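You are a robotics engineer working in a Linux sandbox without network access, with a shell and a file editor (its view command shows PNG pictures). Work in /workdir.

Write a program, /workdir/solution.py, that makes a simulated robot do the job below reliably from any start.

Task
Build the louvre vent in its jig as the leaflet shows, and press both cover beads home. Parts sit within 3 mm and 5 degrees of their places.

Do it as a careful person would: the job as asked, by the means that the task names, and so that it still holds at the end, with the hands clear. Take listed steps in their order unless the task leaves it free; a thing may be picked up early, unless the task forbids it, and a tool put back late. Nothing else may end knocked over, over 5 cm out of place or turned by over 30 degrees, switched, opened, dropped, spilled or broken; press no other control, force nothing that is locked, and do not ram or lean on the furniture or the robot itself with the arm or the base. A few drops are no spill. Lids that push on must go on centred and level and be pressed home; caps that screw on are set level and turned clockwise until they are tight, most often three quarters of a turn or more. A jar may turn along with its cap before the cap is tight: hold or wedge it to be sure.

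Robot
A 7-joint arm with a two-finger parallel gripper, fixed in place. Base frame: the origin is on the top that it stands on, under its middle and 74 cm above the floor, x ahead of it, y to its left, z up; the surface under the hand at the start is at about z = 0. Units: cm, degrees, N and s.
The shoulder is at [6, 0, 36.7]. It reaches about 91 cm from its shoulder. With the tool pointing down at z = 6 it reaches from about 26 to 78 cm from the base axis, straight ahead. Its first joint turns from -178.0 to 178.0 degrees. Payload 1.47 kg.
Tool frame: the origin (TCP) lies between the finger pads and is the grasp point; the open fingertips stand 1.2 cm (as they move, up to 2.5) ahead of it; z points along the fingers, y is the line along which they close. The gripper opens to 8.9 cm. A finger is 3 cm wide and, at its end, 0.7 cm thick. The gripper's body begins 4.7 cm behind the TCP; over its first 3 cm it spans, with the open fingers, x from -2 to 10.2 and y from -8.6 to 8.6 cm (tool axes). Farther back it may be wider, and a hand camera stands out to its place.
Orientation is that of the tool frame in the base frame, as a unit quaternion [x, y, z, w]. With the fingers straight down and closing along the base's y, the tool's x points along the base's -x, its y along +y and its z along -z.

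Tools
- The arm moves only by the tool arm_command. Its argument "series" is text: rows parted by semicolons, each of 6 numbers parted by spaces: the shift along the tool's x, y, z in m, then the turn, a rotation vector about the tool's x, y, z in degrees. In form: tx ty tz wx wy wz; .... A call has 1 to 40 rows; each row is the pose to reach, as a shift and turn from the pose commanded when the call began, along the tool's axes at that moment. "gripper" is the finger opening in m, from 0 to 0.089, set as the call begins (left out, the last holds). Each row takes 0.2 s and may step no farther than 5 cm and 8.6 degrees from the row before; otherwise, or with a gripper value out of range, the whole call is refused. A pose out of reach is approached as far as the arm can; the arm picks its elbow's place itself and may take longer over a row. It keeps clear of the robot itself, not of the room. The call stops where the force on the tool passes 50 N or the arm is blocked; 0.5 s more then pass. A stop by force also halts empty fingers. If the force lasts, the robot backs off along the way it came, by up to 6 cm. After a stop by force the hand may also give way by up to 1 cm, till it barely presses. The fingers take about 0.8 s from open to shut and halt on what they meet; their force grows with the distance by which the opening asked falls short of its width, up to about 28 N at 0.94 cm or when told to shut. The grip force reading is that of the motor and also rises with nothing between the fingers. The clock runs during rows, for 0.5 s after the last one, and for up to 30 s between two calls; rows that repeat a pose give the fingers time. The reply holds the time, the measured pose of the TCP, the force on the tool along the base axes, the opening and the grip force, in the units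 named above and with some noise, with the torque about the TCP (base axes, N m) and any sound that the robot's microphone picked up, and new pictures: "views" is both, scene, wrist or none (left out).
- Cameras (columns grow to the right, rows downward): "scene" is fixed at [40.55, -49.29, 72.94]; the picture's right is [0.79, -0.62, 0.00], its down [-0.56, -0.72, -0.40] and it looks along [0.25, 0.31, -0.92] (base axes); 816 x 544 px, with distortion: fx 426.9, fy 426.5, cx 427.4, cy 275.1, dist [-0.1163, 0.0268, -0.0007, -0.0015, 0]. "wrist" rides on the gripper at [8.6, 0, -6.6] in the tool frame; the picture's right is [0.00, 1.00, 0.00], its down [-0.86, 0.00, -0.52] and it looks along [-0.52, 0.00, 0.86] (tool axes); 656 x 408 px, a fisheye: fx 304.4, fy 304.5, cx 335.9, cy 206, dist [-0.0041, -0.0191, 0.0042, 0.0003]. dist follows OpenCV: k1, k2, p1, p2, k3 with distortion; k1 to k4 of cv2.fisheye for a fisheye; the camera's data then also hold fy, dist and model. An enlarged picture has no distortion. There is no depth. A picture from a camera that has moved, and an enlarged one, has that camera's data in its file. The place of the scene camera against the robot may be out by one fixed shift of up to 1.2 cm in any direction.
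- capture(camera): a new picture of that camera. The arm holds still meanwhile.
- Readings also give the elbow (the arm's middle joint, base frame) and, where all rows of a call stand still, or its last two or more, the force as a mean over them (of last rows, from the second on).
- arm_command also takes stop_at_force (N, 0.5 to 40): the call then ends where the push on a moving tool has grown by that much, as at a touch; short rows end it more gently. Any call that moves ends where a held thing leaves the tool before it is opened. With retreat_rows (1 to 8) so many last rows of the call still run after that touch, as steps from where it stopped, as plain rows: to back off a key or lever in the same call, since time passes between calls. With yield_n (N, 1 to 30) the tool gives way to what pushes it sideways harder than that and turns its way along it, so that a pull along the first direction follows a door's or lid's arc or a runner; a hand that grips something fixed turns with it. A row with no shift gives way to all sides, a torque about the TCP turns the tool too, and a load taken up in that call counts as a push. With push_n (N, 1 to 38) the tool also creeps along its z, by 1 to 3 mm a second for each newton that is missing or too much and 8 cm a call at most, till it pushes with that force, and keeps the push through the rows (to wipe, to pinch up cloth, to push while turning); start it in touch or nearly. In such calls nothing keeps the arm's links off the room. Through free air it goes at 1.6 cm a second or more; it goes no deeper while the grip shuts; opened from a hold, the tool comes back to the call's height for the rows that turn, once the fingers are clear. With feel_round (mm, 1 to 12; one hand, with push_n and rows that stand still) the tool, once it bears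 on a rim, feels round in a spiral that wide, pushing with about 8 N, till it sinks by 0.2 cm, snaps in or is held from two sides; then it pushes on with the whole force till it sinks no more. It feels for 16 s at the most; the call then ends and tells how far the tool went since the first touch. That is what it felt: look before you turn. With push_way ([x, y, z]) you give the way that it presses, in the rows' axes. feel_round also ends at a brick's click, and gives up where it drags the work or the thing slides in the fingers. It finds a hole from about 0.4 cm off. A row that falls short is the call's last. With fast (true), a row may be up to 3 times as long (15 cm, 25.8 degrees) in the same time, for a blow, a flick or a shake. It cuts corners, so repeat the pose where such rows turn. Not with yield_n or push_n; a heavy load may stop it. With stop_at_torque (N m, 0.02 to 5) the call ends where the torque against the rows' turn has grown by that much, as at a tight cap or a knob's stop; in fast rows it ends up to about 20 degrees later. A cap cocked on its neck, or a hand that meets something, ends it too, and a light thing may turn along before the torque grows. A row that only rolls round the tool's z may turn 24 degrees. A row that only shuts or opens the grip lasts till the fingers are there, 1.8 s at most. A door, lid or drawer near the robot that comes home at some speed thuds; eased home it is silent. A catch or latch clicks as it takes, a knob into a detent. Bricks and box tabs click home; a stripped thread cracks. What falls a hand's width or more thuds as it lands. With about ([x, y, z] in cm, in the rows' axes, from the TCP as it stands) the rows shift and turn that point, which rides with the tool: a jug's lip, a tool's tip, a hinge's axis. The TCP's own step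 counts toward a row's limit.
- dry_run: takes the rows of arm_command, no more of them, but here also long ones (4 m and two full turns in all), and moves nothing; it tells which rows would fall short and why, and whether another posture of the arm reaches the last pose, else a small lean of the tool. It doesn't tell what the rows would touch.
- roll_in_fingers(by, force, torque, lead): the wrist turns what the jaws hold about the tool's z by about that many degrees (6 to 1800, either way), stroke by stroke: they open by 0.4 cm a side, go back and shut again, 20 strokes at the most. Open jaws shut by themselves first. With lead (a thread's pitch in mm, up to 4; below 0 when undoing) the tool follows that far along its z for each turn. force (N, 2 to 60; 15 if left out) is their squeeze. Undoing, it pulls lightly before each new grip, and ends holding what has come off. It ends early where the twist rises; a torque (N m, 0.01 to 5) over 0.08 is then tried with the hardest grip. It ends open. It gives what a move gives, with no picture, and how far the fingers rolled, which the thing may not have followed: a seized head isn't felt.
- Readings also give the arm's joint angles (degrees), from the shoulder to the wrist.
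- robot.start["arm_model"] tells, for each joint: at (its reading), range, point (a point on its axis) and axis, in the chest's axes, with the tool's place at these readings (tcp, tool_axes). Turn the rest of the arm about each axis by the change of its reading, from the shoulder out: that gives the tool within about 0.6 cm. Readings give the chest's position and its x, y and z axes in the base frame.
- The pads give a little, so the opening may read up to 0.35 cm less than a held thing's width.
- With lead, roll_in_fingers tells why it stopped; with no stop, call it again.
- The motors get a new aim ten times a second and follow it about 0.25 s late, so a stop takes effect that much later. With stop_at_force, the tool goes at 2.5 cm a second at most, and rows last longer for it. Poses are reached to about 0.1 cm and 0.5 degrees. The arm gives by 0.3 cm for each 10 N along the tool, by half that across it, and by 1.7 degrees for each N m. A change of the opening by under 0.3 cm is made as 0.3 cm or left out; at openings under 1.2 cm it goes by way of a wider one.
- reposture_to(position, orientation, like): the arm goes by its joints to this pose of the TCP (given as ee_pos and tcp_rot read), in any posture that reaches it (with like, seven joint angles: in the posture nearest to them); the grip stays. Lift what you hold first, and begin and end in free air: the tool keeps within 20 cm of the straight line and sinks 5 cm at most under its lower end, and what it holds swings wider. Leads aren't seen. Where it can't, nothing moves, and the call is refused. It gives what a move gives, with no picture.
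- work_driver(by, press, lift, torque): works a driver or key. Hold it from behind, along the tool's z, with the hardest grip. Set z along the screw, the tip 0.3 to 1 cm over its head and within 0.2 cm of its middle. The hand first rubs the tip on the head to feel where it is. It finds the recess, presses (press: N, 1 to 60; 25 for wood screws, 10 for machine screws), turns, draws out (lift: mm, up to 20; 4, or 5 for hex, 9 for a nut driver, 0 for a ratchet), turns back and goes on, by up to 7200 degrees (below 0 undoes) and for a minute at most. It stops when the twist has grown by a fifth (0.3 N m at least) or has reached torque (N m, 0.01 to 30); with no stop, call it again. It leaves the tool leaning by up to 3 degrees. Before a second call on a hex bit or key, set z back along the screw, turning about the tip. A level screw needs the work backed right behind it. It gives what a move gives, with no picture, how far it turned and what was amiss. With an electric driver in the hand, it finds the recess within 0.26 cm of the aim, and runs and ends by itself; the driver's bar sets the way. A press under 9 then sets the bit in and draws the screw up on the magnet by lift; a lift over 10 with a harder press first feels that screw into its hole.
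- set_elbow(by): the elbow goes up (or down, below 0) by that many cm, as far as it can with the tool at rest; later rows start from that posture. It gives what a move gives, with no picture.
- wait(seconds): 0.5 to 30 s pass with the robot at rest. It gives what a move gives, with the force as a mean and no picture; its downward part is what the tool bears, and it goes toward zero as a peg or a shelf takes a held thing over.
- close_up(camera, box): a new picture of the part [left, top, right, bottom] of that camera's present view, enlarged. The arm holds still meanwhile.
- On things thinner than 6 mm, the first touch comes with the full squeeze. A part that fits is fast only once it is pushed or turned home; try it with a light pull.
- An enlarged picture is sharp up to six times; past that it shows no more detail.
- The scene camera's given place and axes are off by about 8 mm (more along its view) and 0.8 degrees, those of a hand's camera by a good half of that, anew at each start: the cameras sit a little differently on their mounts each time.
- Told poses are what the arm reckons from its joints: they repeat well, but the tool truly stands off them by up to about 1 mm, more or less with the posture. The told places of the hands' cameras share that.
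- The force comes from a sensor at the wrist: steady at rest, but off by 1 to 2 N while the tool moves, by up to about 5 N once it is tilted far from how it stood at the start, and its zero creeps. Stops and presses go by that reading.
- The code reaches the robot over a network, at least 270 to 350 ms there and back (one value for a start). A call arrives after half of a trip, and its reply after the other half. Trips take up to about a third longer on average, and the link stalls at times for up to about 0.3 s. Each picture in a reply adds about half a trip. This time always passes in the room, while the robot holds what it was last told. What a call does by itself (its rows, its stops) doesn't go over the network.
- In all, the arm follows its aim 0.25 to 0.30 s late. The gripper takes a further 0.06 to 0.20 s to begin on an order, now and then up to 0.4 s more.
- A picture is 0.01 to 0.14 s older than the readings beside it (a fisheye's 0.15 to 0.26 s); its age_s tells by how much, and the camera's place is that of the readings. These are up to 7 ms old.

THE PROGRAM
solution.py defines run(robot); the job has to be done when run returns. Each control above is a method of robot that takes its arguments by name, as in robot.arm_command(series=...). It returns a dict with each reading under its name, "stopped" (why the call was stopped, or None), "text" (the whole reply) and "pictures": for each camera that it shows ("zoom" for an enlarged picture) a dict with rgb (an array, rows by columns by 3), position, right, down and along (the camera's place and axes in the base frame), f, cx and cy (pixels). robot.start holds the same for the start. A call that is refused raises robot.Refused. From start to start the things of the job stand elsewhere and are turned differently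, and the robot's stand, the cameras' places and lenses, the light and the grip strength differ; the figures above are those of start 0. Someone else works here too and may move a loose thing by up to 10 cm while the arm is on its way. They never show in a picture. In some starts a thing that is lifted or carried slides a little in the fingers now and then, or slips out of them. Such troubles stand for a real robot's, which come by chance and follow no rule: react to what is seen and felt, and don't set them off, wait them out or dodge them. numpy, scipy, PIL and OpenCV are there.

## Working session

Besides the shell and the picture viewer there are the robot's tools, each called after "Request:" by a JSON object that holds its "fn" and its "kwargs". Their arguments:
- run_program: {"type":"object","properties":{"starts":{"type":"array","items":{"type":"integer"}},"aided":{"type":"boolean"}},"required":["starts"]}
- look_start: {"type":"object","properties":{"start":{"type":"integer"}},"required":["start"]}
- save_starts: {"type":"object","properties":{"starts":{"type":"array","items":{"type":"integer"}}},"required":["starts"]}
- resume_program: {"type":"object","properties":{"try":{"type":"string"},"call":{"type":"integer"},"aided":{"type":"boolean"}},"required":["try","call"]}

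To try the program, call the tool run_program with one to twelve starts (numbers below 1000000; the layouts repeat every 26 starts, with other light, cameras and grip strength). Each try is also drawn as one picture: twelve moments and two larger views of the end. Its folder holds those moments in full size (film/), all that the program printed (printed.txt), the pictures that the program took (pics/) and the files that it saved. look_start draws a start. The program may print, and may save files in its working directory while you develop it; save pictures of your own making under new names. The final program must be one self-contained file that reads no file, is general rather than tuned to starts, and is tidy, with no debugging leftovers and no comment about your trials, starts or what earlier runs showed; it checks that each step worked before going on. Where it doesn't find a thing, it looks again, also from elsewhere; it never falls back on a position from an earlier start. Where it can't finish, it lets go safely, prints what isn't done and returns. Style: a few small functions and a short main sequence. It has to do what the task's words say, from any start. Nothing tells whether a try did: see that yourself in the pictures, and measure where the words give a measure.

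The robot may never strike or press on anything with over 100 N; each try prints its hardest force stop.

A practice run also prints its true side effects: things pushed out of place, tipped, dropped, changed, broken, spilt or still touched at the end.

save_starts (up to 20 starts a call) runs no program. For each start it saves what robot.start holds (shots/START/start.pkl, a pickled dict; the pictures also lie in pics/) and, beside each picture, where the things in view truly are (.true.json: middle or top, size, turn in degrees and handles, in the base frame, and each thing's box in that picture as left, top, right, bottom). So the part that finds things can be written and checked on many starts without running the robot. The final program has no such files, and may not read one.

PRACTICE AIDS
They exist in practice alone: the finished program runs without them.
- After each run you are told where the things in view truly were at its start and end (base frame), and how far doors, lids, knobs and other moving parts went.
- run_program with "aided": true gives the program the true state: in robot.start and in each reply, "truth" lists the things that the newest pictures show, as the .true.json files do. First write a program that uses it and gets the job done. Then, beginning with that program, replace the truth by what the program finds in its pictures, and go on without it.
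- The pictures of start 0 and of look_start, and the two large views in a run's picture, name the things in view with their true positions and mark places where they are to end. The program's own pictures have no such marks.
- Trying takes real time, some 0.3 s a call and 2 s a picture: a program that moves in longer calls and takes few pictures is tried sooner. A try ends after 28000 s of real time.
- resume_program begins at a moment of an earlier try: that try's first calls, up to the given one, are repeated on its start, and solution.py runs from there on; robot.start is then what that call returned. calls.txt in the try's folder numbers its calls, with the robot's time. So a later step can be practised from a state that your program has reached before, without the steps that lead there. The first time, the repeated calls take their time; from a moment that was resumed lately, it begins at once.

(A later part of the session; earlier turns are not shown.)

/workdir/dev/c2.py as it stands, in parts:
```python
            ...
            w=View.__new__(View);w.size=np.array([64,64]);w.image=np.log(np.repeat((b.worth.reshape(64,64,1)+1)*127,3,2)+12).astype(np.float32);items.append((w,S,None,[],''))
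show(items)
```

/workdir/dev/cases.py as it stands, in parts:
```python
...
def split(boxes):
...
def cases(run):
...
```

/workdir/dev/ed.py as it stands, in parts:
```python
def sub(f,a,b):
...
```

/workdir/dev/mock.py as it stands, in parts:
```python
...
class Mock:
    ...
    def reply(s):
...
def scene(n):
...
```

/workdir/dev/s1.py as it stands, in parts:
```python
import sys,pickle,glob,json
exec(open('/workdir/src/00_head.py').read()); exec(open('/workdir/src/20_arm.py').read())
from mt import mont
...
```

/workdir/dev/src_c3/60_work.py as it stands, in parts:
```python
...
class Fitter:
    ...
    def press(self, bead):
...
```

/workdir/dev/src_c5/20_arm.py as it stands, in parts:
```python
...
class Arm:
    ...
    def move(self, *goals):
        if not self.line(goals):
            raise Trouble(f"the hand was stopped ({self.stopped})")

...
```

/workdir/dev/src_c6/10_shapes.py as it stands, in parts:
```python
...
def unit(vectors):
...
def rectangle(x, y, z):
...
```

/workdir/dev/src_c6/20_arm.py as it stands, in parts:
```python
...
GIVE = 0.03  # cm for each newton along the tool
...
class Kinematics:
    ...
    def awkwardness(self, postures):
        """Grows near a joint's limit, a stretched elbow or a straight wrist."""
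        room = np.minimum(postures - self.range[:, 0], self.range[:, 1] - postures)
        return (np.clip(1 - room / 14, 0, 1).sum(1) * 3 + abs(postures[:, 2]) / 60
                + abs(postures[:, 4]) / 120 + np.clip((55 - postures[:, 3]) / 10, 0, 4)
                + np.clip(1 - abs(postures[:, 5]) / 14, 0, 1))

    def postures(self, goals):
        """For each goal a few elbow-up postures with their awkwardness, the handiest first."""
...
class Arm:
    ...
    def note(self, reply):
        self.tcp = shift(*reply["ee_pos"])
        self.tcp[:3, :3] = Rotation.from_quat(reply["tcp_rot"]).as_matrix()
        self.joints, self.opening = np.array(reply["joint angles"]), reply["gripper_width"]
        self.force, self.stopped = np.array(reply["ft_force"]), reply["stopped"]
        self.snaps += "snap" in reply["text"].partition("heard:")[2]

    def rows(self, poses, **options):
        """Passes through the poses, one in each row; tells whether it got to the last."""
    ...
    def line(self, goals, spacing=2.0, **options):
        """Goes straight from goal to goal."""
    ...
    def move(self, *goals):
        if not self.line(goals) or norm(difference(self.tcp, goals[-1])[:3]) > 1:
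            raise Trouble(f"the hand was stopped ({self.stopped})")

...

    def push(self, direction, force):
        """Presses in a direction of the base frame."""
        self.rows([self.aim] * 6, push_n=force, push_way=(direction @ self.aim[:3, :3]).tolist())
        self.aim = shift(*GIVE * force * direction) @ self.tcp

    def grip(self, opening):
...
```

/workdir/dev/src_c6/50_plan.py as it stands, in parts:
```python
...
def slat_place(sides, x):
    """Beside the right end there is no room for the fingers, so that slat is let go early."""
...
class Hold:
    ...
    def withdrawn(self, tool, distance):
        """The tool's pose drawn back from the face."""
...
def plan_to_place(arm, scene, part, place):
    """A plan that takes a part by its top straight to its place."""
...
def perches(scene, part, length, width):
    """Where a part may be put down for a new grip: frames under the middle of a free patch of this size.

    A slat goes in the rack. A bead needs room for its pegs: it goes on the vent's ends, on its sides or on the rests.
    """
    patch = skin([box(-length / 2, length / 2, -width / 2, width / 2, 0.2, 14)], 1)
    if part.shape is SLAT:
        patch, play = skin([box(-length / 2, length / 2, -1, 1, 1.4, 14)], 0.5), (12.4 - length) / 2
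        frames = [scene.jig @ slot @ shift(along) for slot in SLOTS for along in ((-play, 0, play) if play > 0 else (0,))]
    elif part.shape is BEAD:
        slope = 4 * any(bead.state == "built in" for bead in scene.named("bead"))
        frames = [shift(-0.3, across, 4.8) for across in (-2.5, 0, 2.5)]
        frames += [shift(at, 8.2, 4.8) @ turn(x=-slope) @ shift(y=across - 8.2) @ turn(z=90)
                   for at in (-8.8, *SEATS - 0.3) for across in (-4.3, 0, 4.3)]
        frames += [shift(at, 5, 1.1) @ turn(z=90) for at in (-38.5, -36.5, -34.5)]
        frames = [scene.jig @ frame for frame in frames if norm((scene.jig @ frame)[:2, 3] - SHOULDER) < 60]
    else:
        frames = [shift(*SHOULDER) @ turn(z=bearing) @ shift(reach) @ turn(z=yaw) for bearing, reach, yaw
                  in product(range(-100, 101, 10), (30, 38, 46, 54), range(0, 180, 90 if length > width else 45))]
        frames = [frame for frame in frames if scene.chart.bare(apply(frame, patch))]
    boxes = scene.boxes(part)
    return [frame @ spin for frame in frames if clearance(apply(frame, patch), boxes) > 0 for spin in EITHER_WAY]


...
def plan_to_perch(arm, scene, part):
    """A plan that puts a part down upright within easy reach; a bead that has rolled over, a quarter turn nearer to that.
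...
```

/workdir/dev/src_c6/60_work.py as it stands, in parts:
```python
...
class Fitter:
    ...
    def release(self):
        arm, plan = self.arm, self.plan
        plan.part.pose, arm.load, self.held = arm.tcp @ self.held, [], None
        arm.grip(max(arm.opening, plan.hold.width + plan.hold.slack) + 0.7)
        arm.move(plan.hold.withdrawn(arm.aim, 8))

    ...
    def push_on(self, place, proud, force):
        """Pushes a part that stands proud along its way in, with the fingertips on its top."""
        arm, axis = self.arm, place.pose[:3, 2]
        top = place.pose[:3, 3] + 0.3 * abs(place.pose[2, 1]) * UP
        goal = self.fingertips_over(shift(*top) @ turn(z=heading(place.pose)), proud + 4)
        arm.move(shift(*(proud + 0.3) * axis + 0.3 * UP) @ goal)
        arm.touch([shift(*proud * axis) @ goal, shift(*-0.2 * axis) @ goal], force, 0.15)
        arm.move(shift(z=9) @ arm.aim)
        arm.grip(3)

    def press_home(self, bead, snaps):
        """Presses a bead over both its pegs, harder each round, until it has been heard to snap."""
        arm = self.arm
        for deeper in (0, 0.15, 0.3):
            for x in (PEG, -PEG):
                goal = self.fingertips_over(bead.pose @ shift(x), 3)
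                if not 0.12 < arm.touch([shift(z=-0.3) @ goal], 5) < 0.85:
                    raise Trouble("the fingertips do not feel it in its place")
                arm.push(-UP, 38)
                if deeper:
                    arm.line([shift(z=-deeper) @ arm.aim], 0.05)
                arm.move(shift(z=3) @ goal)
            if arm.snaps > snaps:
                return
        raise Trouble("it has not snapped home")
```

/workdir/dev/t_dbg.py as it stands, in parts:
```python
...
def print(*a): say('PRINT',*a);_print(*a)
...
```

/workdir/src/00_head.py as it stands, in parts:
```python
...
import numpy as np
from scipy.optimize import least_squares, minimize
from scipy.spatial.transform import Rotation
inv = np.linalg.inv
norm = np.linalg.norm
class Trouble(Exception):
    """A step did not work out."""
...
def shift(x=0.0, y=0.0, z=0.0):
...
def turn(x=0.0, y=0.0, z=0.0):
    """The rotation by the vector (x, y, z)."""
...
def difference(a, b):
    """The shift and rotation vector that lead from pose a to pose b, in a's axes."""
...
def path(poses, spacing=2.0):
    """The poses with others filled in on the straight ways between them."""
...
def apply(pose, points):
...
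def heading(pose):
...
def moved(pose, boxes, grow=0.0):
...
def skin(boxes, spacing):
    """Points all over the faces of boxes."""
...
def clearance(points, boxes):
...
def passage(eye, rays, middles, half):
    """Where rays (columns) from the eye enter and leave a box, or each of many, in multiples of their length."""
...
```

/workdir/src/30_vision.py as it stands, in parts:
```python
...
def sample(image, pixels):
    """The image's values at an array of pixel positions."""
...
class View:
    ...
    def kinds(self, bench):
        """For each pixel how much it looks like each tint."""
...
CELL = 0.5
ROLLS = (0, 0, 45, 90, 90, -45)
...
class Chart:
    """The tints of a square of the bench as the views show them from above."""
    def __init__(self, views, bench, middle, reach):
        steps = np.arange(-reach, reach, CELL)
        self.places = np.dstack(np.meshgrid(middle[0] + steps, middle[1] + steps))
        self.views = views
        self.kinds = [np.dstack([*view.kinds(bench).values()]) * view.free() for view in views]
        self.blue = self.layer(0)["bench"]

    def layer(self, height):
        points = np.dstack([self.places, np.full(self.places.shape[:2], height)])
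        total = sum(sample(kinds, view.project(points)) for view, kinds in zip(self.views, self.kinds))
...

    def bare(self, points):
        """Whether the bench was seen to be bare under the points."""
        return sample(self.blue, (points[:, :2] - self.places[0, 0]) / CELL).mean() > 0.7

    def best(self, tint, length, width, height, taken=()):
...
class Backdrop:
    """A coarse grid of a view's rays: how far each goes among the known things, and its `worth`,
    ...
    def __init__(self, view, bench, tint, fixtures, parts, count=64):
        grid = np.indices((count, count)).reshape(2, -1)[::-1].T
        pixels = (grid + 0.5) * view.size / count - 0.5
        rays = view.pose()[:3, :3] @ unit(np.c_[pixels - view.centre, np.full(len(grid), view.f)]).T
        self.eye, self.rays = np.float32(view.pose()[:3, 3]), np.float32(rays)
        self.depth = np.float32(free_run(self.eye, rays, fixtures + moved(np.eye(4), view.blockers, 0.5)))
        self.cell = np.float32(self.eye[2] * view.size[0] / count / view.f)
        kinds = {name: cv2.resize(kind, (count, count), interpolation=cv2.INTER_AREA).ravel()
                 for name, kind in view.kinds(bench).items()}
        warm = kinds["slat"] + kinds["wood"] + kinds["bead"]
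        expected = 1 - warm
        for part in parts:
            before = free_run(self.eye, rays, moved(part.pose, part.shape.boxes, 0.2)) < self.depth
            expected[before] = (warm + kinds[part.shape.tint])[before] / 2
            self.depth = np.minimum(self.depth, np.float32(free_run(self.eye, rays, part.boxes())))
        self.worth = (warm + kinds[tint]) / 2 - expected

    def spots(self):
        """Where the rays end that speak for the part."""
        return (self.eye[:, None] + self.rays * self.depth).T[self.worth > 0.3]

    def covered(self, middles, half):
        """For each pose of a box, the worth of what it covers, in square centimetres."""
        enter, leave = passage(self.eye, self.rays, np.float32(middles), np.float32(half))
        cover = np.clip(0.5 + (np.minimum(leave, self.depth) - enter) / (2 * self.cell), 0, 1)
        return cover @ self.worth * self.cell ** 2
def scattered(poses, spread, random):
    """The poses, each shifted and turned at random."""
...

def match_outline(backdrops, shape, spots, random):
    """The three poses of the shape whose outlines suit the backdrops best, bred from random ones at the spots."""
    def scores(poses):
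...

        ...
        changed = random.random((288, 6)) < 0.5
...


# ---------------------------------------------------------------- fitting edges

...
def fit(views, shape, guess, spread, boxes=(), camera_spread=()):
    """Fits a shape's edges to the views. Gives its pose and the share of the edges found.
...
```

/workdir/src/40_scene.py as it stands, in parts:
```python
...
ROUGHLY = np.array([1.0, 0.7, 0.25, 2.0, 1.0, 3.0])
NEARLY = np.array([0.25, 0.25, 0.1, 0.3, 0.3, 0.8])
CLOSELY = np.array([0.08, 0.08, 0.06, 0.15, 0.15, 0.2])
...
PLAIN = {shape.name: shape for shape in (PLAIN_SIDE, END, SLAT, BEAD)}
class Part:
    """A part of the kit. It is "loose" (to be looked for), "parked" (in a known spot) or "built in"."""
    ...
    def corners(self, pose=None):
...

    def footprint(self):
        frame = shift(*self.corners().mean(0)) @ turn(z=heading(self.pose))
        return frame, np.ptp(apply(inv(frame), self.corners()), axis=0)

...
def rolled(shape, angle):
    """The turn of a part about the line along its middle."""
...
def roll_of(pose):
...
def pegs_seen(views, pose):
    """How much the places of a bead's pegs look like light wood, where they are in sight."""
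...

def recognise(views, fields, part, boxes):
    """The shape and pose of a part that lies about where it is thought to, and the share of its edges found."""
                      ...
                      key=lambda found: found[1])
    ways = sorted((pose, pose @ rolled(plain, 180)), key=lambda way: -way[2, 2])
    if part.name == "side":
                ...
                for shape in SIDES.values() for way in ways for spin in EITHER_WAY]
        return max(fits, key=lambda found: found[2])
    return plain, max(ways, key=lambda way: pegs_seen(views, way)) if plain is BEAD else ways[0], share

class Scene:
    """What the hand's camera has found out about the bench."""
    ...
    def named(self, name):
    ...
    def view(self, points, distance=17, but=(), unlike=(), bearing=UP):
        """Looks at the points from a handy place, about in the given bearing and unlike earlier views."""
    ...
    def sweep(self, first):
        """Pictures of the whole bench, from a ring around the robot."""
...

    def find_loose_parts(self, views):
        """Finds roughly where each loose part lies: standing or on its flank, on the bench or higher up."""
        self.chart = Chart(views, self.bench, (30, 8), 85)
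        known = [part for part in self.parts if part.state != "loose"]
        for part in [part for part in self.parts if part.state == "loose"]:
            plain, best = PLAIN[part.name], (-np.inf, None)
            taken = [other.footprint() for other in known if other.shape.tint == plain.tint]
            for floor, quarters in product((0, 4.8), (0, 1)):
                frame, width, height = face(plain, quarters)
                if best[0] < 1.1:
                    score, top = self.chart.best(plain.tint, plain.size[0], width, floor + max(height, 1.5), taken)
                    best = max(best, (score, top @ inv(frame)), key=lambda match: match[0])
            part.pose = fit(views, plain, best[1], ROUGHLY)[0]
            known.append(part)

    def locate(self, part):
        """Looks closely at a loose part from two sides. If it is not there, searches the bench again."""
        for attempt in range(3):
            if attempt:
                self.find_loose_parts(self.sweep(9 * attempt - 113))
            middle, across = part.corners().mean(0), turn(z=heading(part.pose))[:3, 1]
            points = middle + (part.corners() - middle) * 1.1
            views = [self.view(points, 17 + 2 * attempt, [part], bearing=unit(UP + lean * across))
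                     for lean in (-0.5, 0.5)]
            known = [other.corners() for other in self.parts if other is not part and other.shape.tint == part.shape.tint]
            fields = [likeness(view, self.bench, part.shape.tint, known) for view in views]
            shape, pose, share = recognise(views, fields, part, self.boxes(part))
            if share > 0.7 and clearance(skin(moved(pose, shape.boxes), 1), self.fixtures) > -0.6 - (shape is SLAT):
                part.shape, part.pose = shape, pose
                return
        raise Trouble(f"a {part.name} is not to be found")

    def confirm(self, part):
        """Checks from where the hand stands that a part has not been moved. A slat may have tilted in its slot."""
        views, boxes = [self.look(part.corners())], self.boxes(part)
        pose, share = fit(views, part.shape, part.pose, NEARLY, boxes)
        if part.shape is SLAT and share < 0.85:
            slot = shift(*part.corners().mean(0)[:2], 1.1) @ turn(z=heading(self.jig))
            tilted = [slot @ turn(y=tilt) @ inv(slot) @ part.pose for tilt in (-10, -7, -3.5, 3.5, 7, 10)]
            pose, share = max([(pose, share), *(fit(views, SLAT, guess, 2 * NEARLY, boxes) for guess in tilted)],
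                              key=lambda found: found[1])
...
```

View /workdir/pics/m.png

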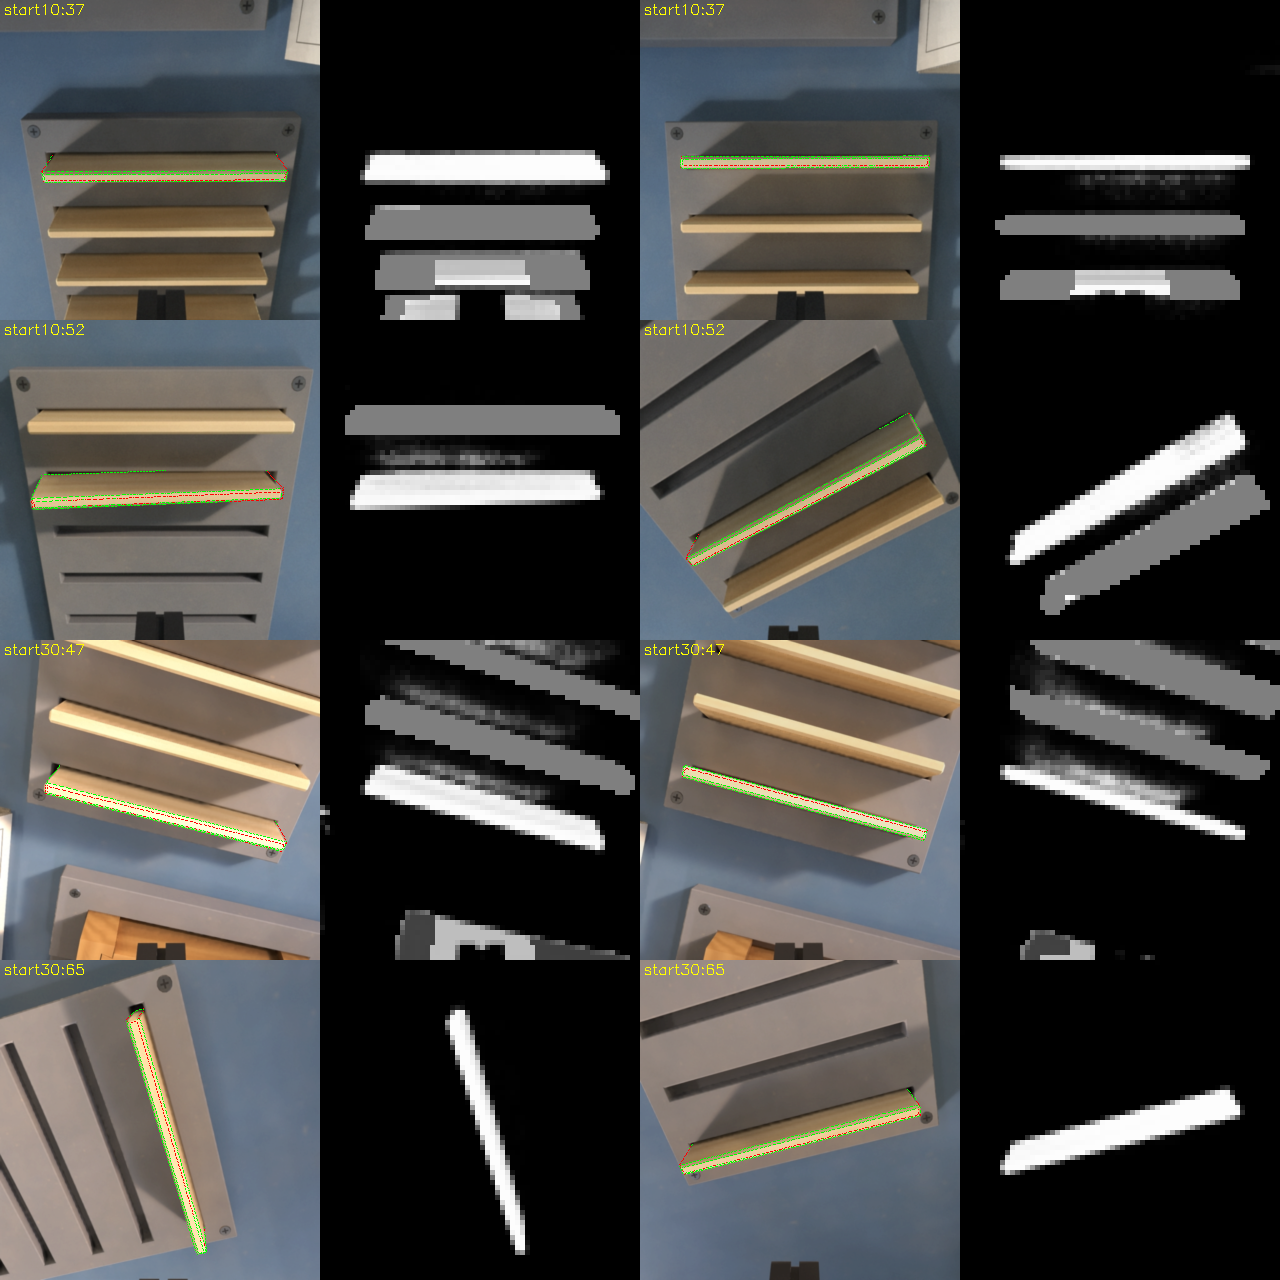

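```bash
cd /workdir/dev && sed -i 's/^show(items)/show(items[::2],2,640) if len(sys.argv)<4 else show(items)/' c2.py && python3 c2.py 019_start24:48 019_start12:155
```

```text
019_start24:48 47.038754 0.5643899204244033 [46.3]
019_start12:155 45.576424 0.6887717274899087 [45.51]
```

View /workdir/pics/m.png

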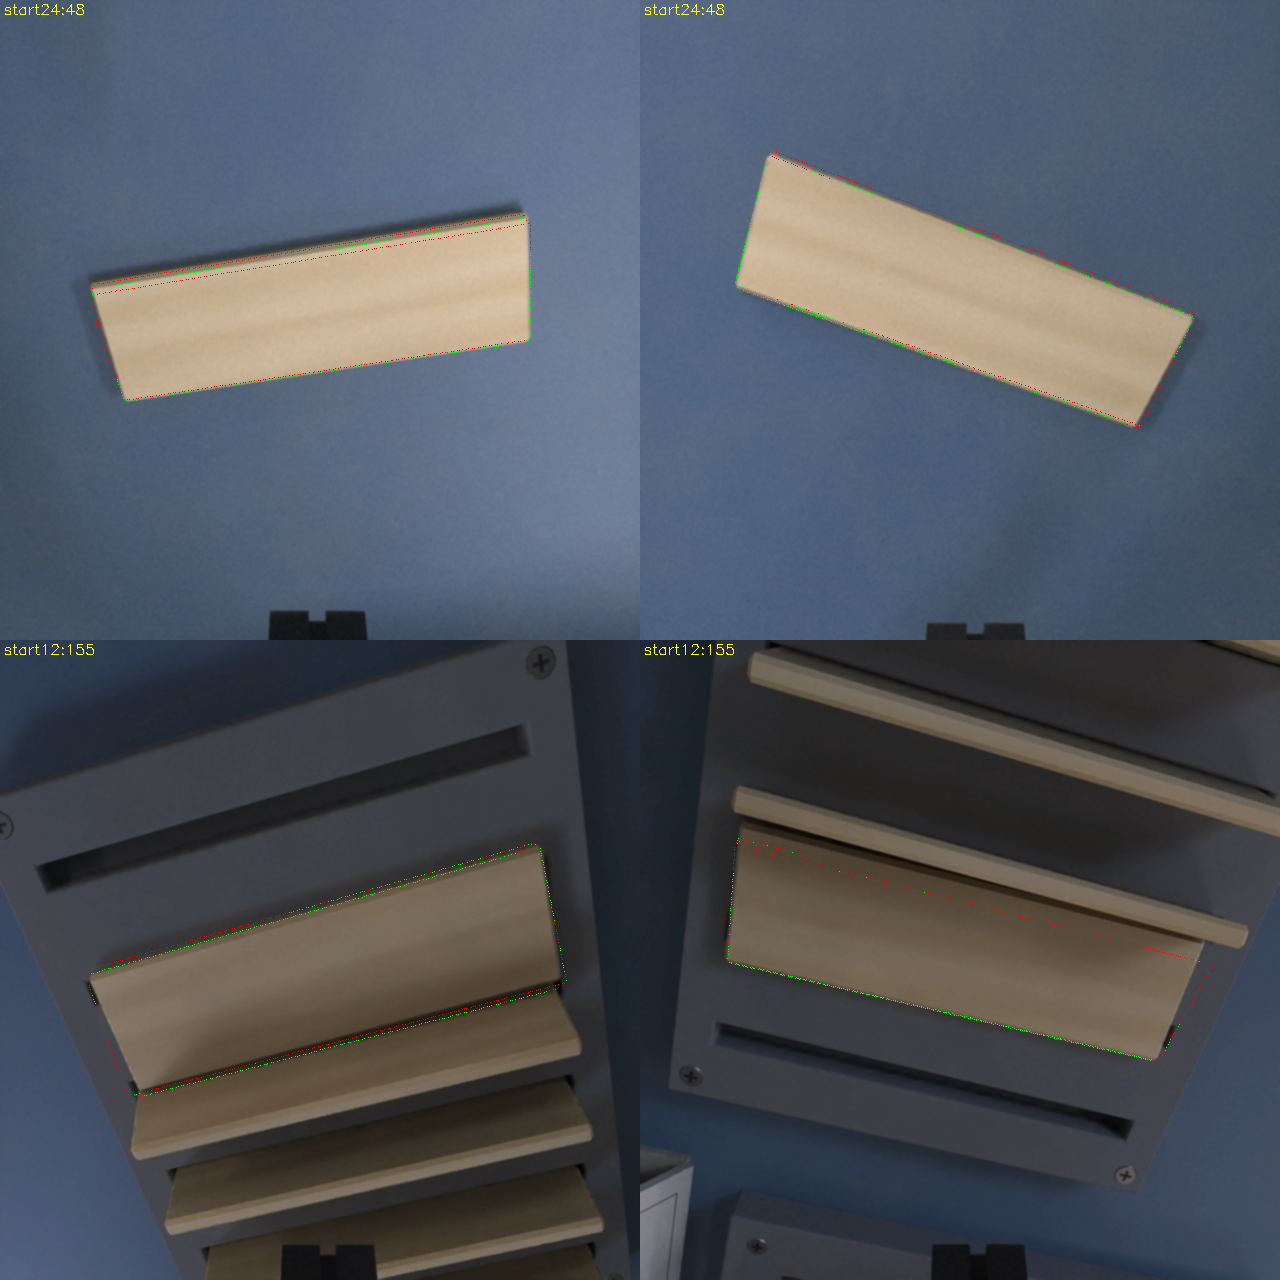

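```bash
cd /workdir/dev && python3 - <<'E'
from ed import sub
sub('30_vision.py','''        self.blue = self.layer(0)["bench"]
''','''        self.blue = self.layer(0)["bench"]
        patches = cv2.findContours(np.uint8(self.blue > 0.7), cv2.RETR_EXTERNAL, cv2.CHAIN_APPROX_SIMPLE)[0]
        self.top = cv2.fillConvexPoly(0 * self.blue, cv2.convexHull(max(patches, key=cv2.contourArea)), 1)
''')
sub('30_vision.py','''    def bare(self, points):
        """Whether the bench was seen to be bare under the points."""
        return sample(self.blue, (points[:, :2] - self.places[0, 0]) / CELL).mean() > 0.7
''','''    def at(self, layer, points):
        return sample(layer, (points[:, :2] - self.places[0, 0]) / CELL)[:, 0]
''')
sub('50_plan.py','if scene.chart.bare(apply(frame, patch))]','if scene.chart.at(scene.chart.blue, apply(frame, patch)).mean() > 0.7]')
sub('30_vision.py','''        self.worth = (warm + kinds[tint]) / 2 - expected

    def spots(self):
        """Where the rays end that speak for the part."""
        return (self.eye[:, None] + self.rays * self.depth).T[self.worth > 0.3]

    def covered(self, middles, half):
        """For each pose of a box, the worth of what it covers, in square centimetres."""
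        enter, leave = passage(self.eye, self.rays, np.float32(middles), np.float32(half))
''','''        self.worth, self.ends = (warm + kinds[tint]) / 2 - expected, self.eye + (self.rays * self.depth).T

    def covered(self, shape, middles):
        """For each pose of the shape's middle, the worth of what it covers, in square centimetres."""
        enter, leave = passage(self.eye, self.rays, np.float32(middles), np.float32(shape.size / 2 - 0.03))
''')
s=open('/workdir/src/30_vision.py').read()
i=s.index('def match_outline(');j=s.index('# ---------------------------------------------------------------- fitting edges')
s=s[:i]+'''def covering(backdrops, shape, middles):
    return np.mean([backdrop.covered(shape, middles) for backdrop in backdrops], 0)


def match_outline(backdrops, shape, random, brood=288):
    """The poses in which the shape's outline suits the backdrops best, bred from random ones."""
    spots = np.vstack([backdrop.ends[backdrop.worth > 0.3] for backdrop in backdrops])
    if len(spots) < 20:
        return []
    middles = np.array([shift(*spot + UP * random.uniform(0.3, 2.5)) @ turn(z=random.uniform(0, 180))
                        @ turn(x=random.choice(ROLLS)) for spot in random.choice(spots, 2 * brood)])
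    scores, spread = covering(backdrops, shape, middles), np.array([shape.size[0] / 6, 1, 1, 20, 6, 8])
    for scale, kept in zip(np.geomspace(1, 0.07, 20), np.repeat([48, 24, 12, 6, 3], 4)):
        changed = random.random((brood, 6)) < 0.5
        changed[::brood // kept] = False
        middles = scattered(np.repeat(middles[np.argsort(-scores)[:kept]], brood // kept, 0),
                            scale * spread * changed, random)
        scores = covering(backdrops, shape, middles)
        best = scores.reshape(kept, -1).argmax(1) + np.arange(0, brood, brood // kept)
        middles, scores = middles[best], scores[best]
    return [middles[k] @ shift(z=shape.size[2] / 2) for k in np.argsort(-scores) if scores[k] > 4]


'''+s[j:]
open('/workdir/src/30_vision.py','w').write(s)

s=open('/workdir/src/40_scene.py').read()
i=s.index('def recognise(');j=s.index('    ways = sorted((pose')
s=s[:i]+'''def recognise(views, backdrops, part, outlines, boxes):
    """A part's shape and pose, sought from its outlines and its last pose, and how sure these are (up to 2)."""
    plain = PLAIN[part.name]
    resting = [pose @ rolled(plain, 45 - (roll_of(pose) + 45) % 90) for pose in outlines[:1]]
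    poses, shares = zip(*(fit(views, plain, guess, ABOUT, boxes) for guess in [*outlines, *resting, part.pose]))
    covers = covering(backdrops, plain, np.array([*poses, *outlines]) @ shift(z=-plain.size[2] / 2))
    sureness = shares + covers[:len(poses)] / max(covers.max(), 8)
    pose = poses[sureness.argmax()]
'''+s[j:]
s=s.replace('''        return max(fits, key=lambda found: found[2])
    return plain, max(ways, key=lambda way: pegs_seen(views, way)) if plain is BEAD else ways[0], share''','''        shape, pose, share = max(fits, key=lambda found: found[2])
        return shape, pose, sureness.max() - max(0, 0.7 - share) * 5
    return plain, max(ways, key=lambda way: pegs_seen(views, way)) if plain is BEAD else ways[0], sureness.max()''')
s=s.replace('NEARLY = ','ABOUT = np.array([0.3, 0.2, 0.2, 2.0, 0.5, 0.5])\nNEARLY = ',1)
i=s.index('    def find_loose_parts(');j=s.index('    def confirm(')
s=s[:i]+'''    def find_loose_parts(self, views):
        """Finds roughly where each loose part lies on the bench."""
        self.chart = Chart(views, self.bench, (30, 8), 85)
        known = [part for part in self.parts if part.state != "loose"]
        for part in [part for part in self.parts if part.state == "loose"]:
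            taken = [other.footprint() for other in known if other.shape.tint == part.shape.tint]
            length, width, height = part.shape.size
            top = self.chart.best(part.shape.tint, length, width, max(height, 1.5), taken)[1]
            part.pose = fit(views, part.shape, top, ROUGHLY)[0]
            known.append(part)

    def backdrops(self, views, part, middle, reach):
        """What the views show of a part that lies on the bench's top within some reach of a point."""
        others = [other for other in self.parts if other is not part]
        backdrops = [Backdrop(view, self.bench, part.shape.tint, self.fixtures, others) for view in views]
        for backdrop in backdrops:
            near = (norm(backdrop.ends - middle, axis=1) < reach) & (backdrop.ends[:, 2] < 7)
            backdrop.worth[(backdrop.worth > 0) & ~(near & (self.chart.at(self.chart.top, backdrop.ends) > 0.5))] = 0
        return backdrops

    def locate(self, part):
        """Finds just how a loose part lies. If it is not where it was, it is sought farther and farther round."""
        last = part.middle()
        for attempt, reach in enumerate((25, 25, 150, 0)):
            if self.inspect(part, 17 + attempt, 30 * attempt):
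                return
            if reach:
                views = self.sweep(-104) if reach > 25 else self.circle(last, 60 * attempt)
                outlines = match_outline(self.backdrops(views, part, last, reach), PLAIN[part.name], self.arm.random)
                part.pose = next(iter(outlines), part.pose)
        raise Trouble("it is not to be found")

    def circle(self, middle, first):
        """Wide pictures of a spot from three sides."""
        outward = turn(z=np.degrees(np.arctan2(middle[1], middle[0])) + first)
        return [self.view(middle + rectangle(16, 16, 0), 28, bearing=unit(apply(outward @ turn(z=angle), [0.7, 0, 1])))
                for angle in (-120, 0, 120)]

    def inspect(self, part, distance, angle):
        """Looks closely from two sides at where a part is thought to lie; tells whether it is clearly there."""
        middle, across = part.middle(), turn(z=heading(part.pose) + angle)[:3, 1]
        points, boxes = middle + (part.corners() - middle) * 1.15, self.boxes(part)
        views = [self.view(points, distance, [part], bearing=unit(UP + lean * across)) for lean in (-0.5, 0.5)]
        backdrops = self.backdrops(views, part, middle, 20)
        outlines = match_outline(backdrops, PLAIN[part.name], self.arm.random)
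        shape, pose, sureness = recognise(views, backdrops, part, outlines, boxes)
        found = Part(shape, pose)
        if sureness < 1.35 or norm(found.middle() - middle) > 5 or clearance(skin(found.boxes(), 1), boxes) < -0.5:
            return False
        part.shape, part.pose = shape, pose
        return True

'''+s[j:]
s=s.replace('''    def footprint(self):
        frame = shift(*self.corners().mean(0))''','''    def middle(self):
        return self.corners().mean(0)

    def footprint(self):
        frame = shift(*self.middle())''').replace('part.corners().mean(0)','part.middle()')
open('/workdir/src/40_scene.py','w').write(s)
sub('00_head.py','least_squares, minimize','least_squares')
E
cat > c1.py <<'E'
from cases import *
rng=np.random.default_rng(0);seen=[]
for run in sys.argv[2:]:
    n=0;ch=None
    for L,vs,fs in cases(run):
        f=max(fs,key=lambda f:f['share'])
        if sys.argv[1]!='all' and f['shape']!=sys.argv[1]: continue
        if ch is None: ch=Chart(L['views'][:9],L['bench'],(30,8),85)
        t0=time.time();S=PLAIN[f['shape']];fx,parts=split(f['boxes']);part=Part(S,fs[1]['guess'])
        if sum(norm(part.middle()-m)<.7 for r,m in seen if r==run)>1: continue
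        seen.append((run,part.middle()))
        s=Scene.__new__(Scene);s.bench,s.fixtures,s.parts,s.chart=L['bench'],fx,parts,ch
        B=s.backdrops(f['V'],part,part.middle(),20);P=match_outline(B,S,rng)
        sh,p,su=recognise(f['V'],B,part,P,f['boxes']);c=lambda p:apply(p,S.corners).mean(0)
        print(run[4:],vs[0],f['shape'],f"old {f['share']:.2f} | n{len(P)} sure {su:.2f} roll {roll_of(p):.0f} pitch {np.degrees(p[2,0]):.0f}",apply(inv(L['jig']),c(p)).round(1),f'aim {norm(c(p)-part.middle()):.1f} d_old {norm(c(p)-c(f["pose"])):.2f} pen {clearance(skin(moved(p,sh.boxes),1),f["boxes"]):.2f} {time.time()-t0:.0f}s',flush=True)
        for v in f['V']: v.__dict__.pop('image',0)
        n+=1
        if n>=22: break
E
export OMP_NUM_THREADS=1; (python3 c1.py all 020_start10 019_start12 019_start24 020_start51 020_start35 > /tmp/a.txt 2>&1 &  python3 c1.py all 019_start19 020_start30 018_start49 020_start40 020_start39 > /tmp/b.txt 2>&1; wait); cat /tmp/a.txt /tmp/b.txt | awk '{ok=($9>1.7 && $(NF-3)<0.15 && $(NF-1)>-0.3); if(!ok) print; else n++} END{print n,"fine"}'
```

```text
start10 52 slat old 0.47 | n3 sure 1.80 roll -0 pitch -5 [35.7  5.2  3.2] aim 1.2 d_old 1.35 pen 0.04 2s
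start10 63 slat old 0.21 | n0 sure -4.58 roll -90 pitch -3 [ 62.5 -22.5   5.3] aim 0.7 d_old 5.43 pen 1.00 0s
start10 74 slat old 0.30 | n0 sure -3.81 roll 1 pitch 0 [ 59.1 -13.9   6.9] aim 0.3 d_old 5.85 pen 1.00 0s
start10 76 slat old 0.40 | n0 sure -4.31 roll 1 pitch 0 [ 58.8 -13.8   6.8] aim 0.2 d_old 6.54 pen 1.00 0s
start10 87 slat old 0.20 | n0 sure -4.29 roll 90 pitch -3 [ 62.6 -22.2   5.3] aim 0.8 d_old 5.55 pen 1.00 0s
start10 122 slat old 0.37 | n0 sure -3.84 roll -1 pitch 0 [ 59. -18.   7.] aim 0.5 d_old 5.96 pen 1.00 0s
start10 124 slat old 0.46 | n0 sure -4.29 roll -1 pitch 0 [ 58.9 -18.4   6.6] aim 0.2 d_old 6.29 pen 1.00 0s
start10 135 slat old 0.21 | n0 sure -4.55 roll -89 pitch 2 [ 62.3 -23.1   4.6] aim 0.4 d_old 5.77 pen 1.00 0s
start10 170 slat old 0.28 | n0 sure -3.85 roll 0 pitch 0 [ 59.1 -16.5   6.9] aim 0.3 d_old 5.89 pen 1.00 0s
start10 172 slat old 0.34 | n0 sure -4.30 roll -0 pitch 0 [ 58.9 -16.7   6.6] aim 0.3 d_old 6.30 pen 1.00 0s
start10 183 slat old 0.24 | n0 sure -4.74 roll -89 pitch 1 [ 62.2 -25.4   4.6] aim 0.3 d_old 6.54 pen 1.00 0s
start10 207 slat old 0.26 | n0 sure -4.43 roll 90 pitch -3 [ 62.6 -20.6   5.4] aim 0.6 d_old 5.87 pen 1.00 0s
start10 327 slat old 0.23 | n0 sure -4.62 roll -90 pitch 1 [ 62.3 -22.7   4.8] aim 0.2 d_old 5.95 pen 1.00 0s
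start10 351 slat old 0.23 | n0 sure -4.31 roll -90 pitch -3 [ 62.6 -21.5   5.1] aim 0.6 d_old 5.23 pen 1.00 0s
start12 20 side old 0.08 | n3 sure 1.98 roll -1 pitch 0 [ 20.2 -31.4   2. ] aim 9.5 d_old 9.22 pen -0.04 4s
start12 64 slat old 0.63 | n3 sure 1.87 roll -90 pitch 0 [ 11.2 -22.4   0.3] aim 9.7 d_old 0.16 pen 0.05 2s
start12 91 slat old 0.52 | n3 sure 1.88 roll 90 pitch 0 [ 30.6 -22.8   0.4] aim 8.7 d_old 0.52 pen 0.12 2s
start12 113 slat old 0.60 | n3 sure 1.63 roll 90 pitch 0 [ 30.5 -22.7   0.4] aim 0.2 d_old 0.05 pen 0.17 2s
start12 123 slat old 0.54 | n3 sure 1.71 roll 90 pitch 0 [ 30.6 -22.9   0.4] aim 8.8 d_old 0.63 pen 0.13 2s
start12 155 slat old 0.69 | n3 sure 1.65 roll -90 pitch 0 [26.5  5.1  1.9] aim 0.5 d_old 0.01 pen 0.00 3s
start12 193 slat old 0.32 | n0 sure -1.49 roll 43 pitch -17 [ 60.9 -29.3  16.7] aim 0.8 d_old 13.04 pen 1.00 0s
start12 231 slat old 0.20 | n0 sure -1.28 roll 42 pitch -27 [ 61.  -28.2  16. ] aim 0.6 d_old 0.00 pen 1.00 0s
start12 293 slat old 0.14 | n0 sure -1.43 roll 41 pitch -35 [ 60.5 -25.7  20.4] aim 0.7 d_old 13.70 pen 1.00 0s
start24 48 slat old 0.54 | n3 sure 1.50 roll 90 pitch -0 [ 16.9 -23.9   0.4] aim 1.7 d_old 0.08 pen 0.13 2s
start24 59 slat old 0.57 | n3 sure 1.51 roll 90 pitch -0 [ 16.9 -23.9   0.3] aim 0.1 d_old 0.08 pen 0.10 2s
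start24 72 slat old 0.37 | n0 sure -6.98 roll 90 pitch 0 [ 60.4 -34.1   5.3] aim 0.6 d_old 4.80 pen 1.00 0s
start24 83 slat old 0.54 | n3 sure 1.54 roll 84 pitch -0 [ 16.8 -23.9   0.3] aim 0.2 d_old 0.02 pen -0.12 2s
start24 97 slat old 0.29 | n0 sure -4.88 roll 44 pitch -35 [ 62.5 -33.2  21.9] aim 0.5 d_old 2.55 pen 1.00 0s
start24 108 slat old 0.34 | n0 sure -2.66 roll 2 pitch -0 [ 59.9 -22.6   2.1] aim 0.4 d_old 4.86 pen 0.12 0s
start24 121 slat old 0.34 | n0 sure -6.86 roll 89 pitch 0 [ 60.4 -35.    5.4] aim 0.6 d_old 4.83 pen 1.00 0s
start24 132 slat old 0.32 | n0 sure -2.58 roll 1 pitch 0 [ 59.8 -22.5   2.1] aim 0.3 d_old 4.69 pen 0.12 0s
start24 204 slat old 0.34 | n0 sure -2.63 roll 4 pitch -0 [ 59.8 -21.2   1.9] aim 0.3 d_old 4.84 pen -0.08 0s
start24 252 slat old 0.38 | n0 sure -2.89 roll 4 pitch 0 [ 59.8 -23.5   1.9] aim 0.2 d_old 5.16 pen -0.07 0s
start24 266 slat old 0.31 | n0 sure -7.04 roll 43 pitch -5 [ 61.5 -35.8  22. ] aim 0.4 d_old 2.91 pen 1.00 0s
start24 288 slat old 0.61 | n3 sure 1.52 roll 90 pitch -0 [ 16.9 -23.9   0.3] aim 0.9 d_old 0.01 pen 0.07 2s
start24 290 slat old 0.57 | n3 sure 1.52 roll -90 pitch -0 [ 16.9 -23.9   0.3] aim 0.9 d_old 0.08 pen 0.10 2s
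start35 38 end old 0.60 | n0 sure -2.41 roll 0 pitch -0 [-1.2 -7.6  2. ] aim 0.3 d_old 10.01 pen -0.71 1s
start35 204 end old 0.52 | n0 sure -4.81 roll 6 pitch -0 [15.   1.   7.1] aim 0.9 d_old 14.34 pen 1.00 0s
start19 55 slat old 0.46 | n3 sure 1.81 roll 88 pitch -0 [ 50.4 -16.4   0.2] aim 8.8 d_old 5.50 pen -0.08 2s
start19 87 slat old 0.67 | n3 sure 1.67 roll -90 pitch 0 [45.8 -3.6  0.3] aim 0.1 d_old 0.00 pen -0.03 2s
start19 98 slat old 0.53 | n3 sure 1.53 roll 90 pitch 0 [45.8 -3.6  0.3] aim 0.1 d_old 0.00 pen -0.04 3s
start19 121 slat old 0.66 | n3 sure 1.66 roll 90 pitch 0 [ 50.2 -16.1   0.3] aim 0.0 d_old 0.00 pen 0.11 2s
start30 65 slat old 0.81 | n3 sure 1.86 roll 1 pitch 0 [39.3  4.8  2.5] aim 0.6 d_old 0.28 pen 0.06 2s
start49 55 slat old 0.83 | n3 sure 1.79 roll 1 pitch 0 [35.7  4.7  2.5] aim 0.6 d_old 0.07 pen -0.63 2s
start49 92 bead old 0.05 | n3 sure 1.73 roll 87 pitch -10 [-33.    7.6   2.6] aim 7.2 d_old 7.15 pen -0.69 2s
90 fine
```

```bash
cd /workdir/dev && python3 - <<'E'
from ed import sub
sub('40_scene.py','''        points, boxes = middle + (part.corners() - middle) * 1.15, self.boxes(part)
''','''        points = middle + (part.corners() - middle) * 1.15
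''')
sub('40_scene.py','''outlines, boxes)
        found = Part(shape, pose)
        if sureness < 1.35 or norm(found.middle() - middle) > 5 or clearance(skin(found.boxes(), 1), boxes) < -0.5:
            return False
''','''outlines, self.boxes(part))
        found = Part(shape, pose)
        sunk = -clearance(skin(found.boxes(), 1), self.fixtures)
        if sureness < 1.35 or sunk > 0.6 or norm(found.middle() - middle) > 5:
            return False
''')
sub('20_arm.py','''        self.force, self.stopped = np.array(reply["ft_force"]), reply["stopped"]
''','''        self.stopped = reply["stopped"] or reply.get("out of reach, approached as far as the arm can")
''')
sub('20_arm.py','''        """Grows near a joint's limit, a stretched elbow or a straight wrist."""''','''        """Grows near a joint's limit, a stretched or a folded elbow, or a straight wrist."""''')
sub('20_arm.py','''np.clip((55 - postures[:, 3]) / 10, 0, 4)
                + np.clip(1 - abs(postures[:, 5]) / 14, 0, 1))''','''np.clip((55 - postures[:, 3]) / 10, 0, 4)
                + np.clip((postures[:, 3] - 152) / 4, 0, 4) + np.clip(1 - abs(postures[:, 5]) / 14, 0, 1))''')
sub('20_arm.py','''        if not self.line(goals) or norm(difference(self.tcp, goals[-1])[:3]) > 1:
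''','''        if not self.line(goals):
''')
sub('20_arm.py','''    def push(self, direction, force):
        """Presses in a direction of the base frame."""
        self.rows([self.aim] * 6, push_n=force, push_way=(direction @ self.aim[:3, :3]).tolist())
        self.aim = shift(*GIVE * force * direction) @ self.tcp
''','''    def press(self, force, slide=np.eye(4)):
        """Presses down, and meanwhile slides as told in the base frame."""
        way = [self.aim] * 5 + path([self.aim, slide @ self.aim], 0.6)
        self.rows(way, push_n=force, push_way=(-UP @ self.aim[:3, :3]).tolist())
        self.aim = shift(z=-GIVE * force) @ self.tcp
''')
sub('60_work.py','arm.push(-UP, 38)','arm.press(38)')
sub('60_work.py','''        arm.move(plan.hold.withdrawn(arm.aim, 8))''','''        arm.line([plan.hold.withdrawn(arm.aim, 8)])''')
sub('60_work.py','''        arm.move(shift(z=9) @ arm.aim)''','''        arm.line([shift(z=9) @ arm.aim])''')
sub('60_work.py','''                arm.move(shift(z=3) @ goal)''','''                arm.line([shift(z=3) @ goal])''')
E
grep -n "\.force" ../src/*.py; sed -n '/^def perches/,$p' ../src/50_plan.py | wc -l; OMP_NUM_THREADS=1 python3 p2.py slat 23
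```

```text
58
23 si:0.0 si:0.0 en:1.9(t30>30)x ~1 ~2 ~1 en:0.0 ~2 ~2 sl:0.0 ~1 ~1 PARK[39.  7.] sl:4.9(t60>30) PARK[22.  5.] sl:1.9(t15>42) ~1 sl:2.0(t0>40) ~1 sl:1.4 sl:1.9(t15>42) ~1 ~2 sl:1.9(t15>42) ~1 ~4 ~1 sl:4.0(t30>60) ~1 PARK[25.  3.] sl:2.4(t75>75) ~1 PARK[25.  3.] sl:2.4(t75>75) PARK[25.  3.] sl:2.4(t75>75) PARK[25.  3.] sl:2.4(t75>75) PARK[25.  3.] sl:2.4(t75>75) PARK[25.  3.] sl:2.4(t75>75) PARK[25.  3.] sl:2.4(t75>75) PARK[25.  3.] sl:2.4(t75>75) PARK[25.  3.] sl:2.4(t75>75) PARK[25.  3.] sl:2.4(t7 211s
```

```bash
cd /workdir/dev && cat > p3.py <<'E'
from mock import *
# feasibility of regrasping a slat standing in each slot
for n in map(int,sys.argv[1:]):
    r,arm,sc=scene(n);part=sc.named('slat')[0];J=sc.jig
    sc.parts=[Part(SIDES[1],J@shift(0,-7.1,4.8),'built in'),Part(SIDES[-1],J@shift(0,7.1,4.8),'built in'),Part(END,J@shift(11.2,0,4.8)@turn(z=90),'built in'),Part(END,J@shift(-11.2,0,4.8)@turn(z=90),'built in'),part]
    out=[]
    for k in (0,1,3):
        for al in (-4.2,4.2):
            part.pose=J@SLOTS[k]@shift(al)@shift(z=6.6)@turn(y=90)@shift(z=2);o=''
            for name,f in (('D',lambda:plan_to_place(arm,sc,part,slat_place(sc.parts[:2],SEATS[3]))),('P',lambda:plan_to_perch(arm,sc,part))):
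                try: p=f();T=part.pose@p.hold.reach;o=f'{name}{np.degrees(np.arccos(-T[2,2])):.0f}';break
                except NoWay: o='--'
            out.append(o)
    print(n,J[:2,3].round(),round(heading(J)),out,flush=True)
E
export OMP_NUM_THREADS=1; (python3 p3.py 23 21 22 25 3 > /tmp/a.txt 2>&1 &  python3 p3.py 0 9 10 14 4 > /tmp/b.txt 2>&1; wait); cat /tmp/a.txt /tmp/b.txt
```

```text
23 [30. 38.] -90 ['P60', 'D60', '--', 'P60', '--', 'P60']
21 [51. -2.] -45 ['D90', 'D75', 'D90', 'D75', 'D75', 'D75']
22 [51. -2.] -45 ['D90', 'D75', 'D90', 'D75', 'D75', 'D75']
25 [44.  5.] -45 ['D75', 'D75', 'D90', 'D75', 'D90', 'D75']
3 [23. 19.] -45 ['D75', 'D75', 'D75', 'D75', 'D75', 'D75']
0 [35. -8.] -90 ['D75', 'D75', 'D75', 'D90', 'D75', 'D75']
9 [35.  2.] -90 ['D75', 'D90', 'D75', 'D90', 'D75', 'D75']
10 [30. -2.] -90 ['D75', 'D75', 'D75', 'D75', 'D75', 'D75']
14 [35. -2.] -90 ['D75', 'D75', 'D75', 'D75', 'D75', 'D75']
4 [23. 27.] -45 ['D75', 'D90', 'D75', 'D90', 'D75', 'D75']
```

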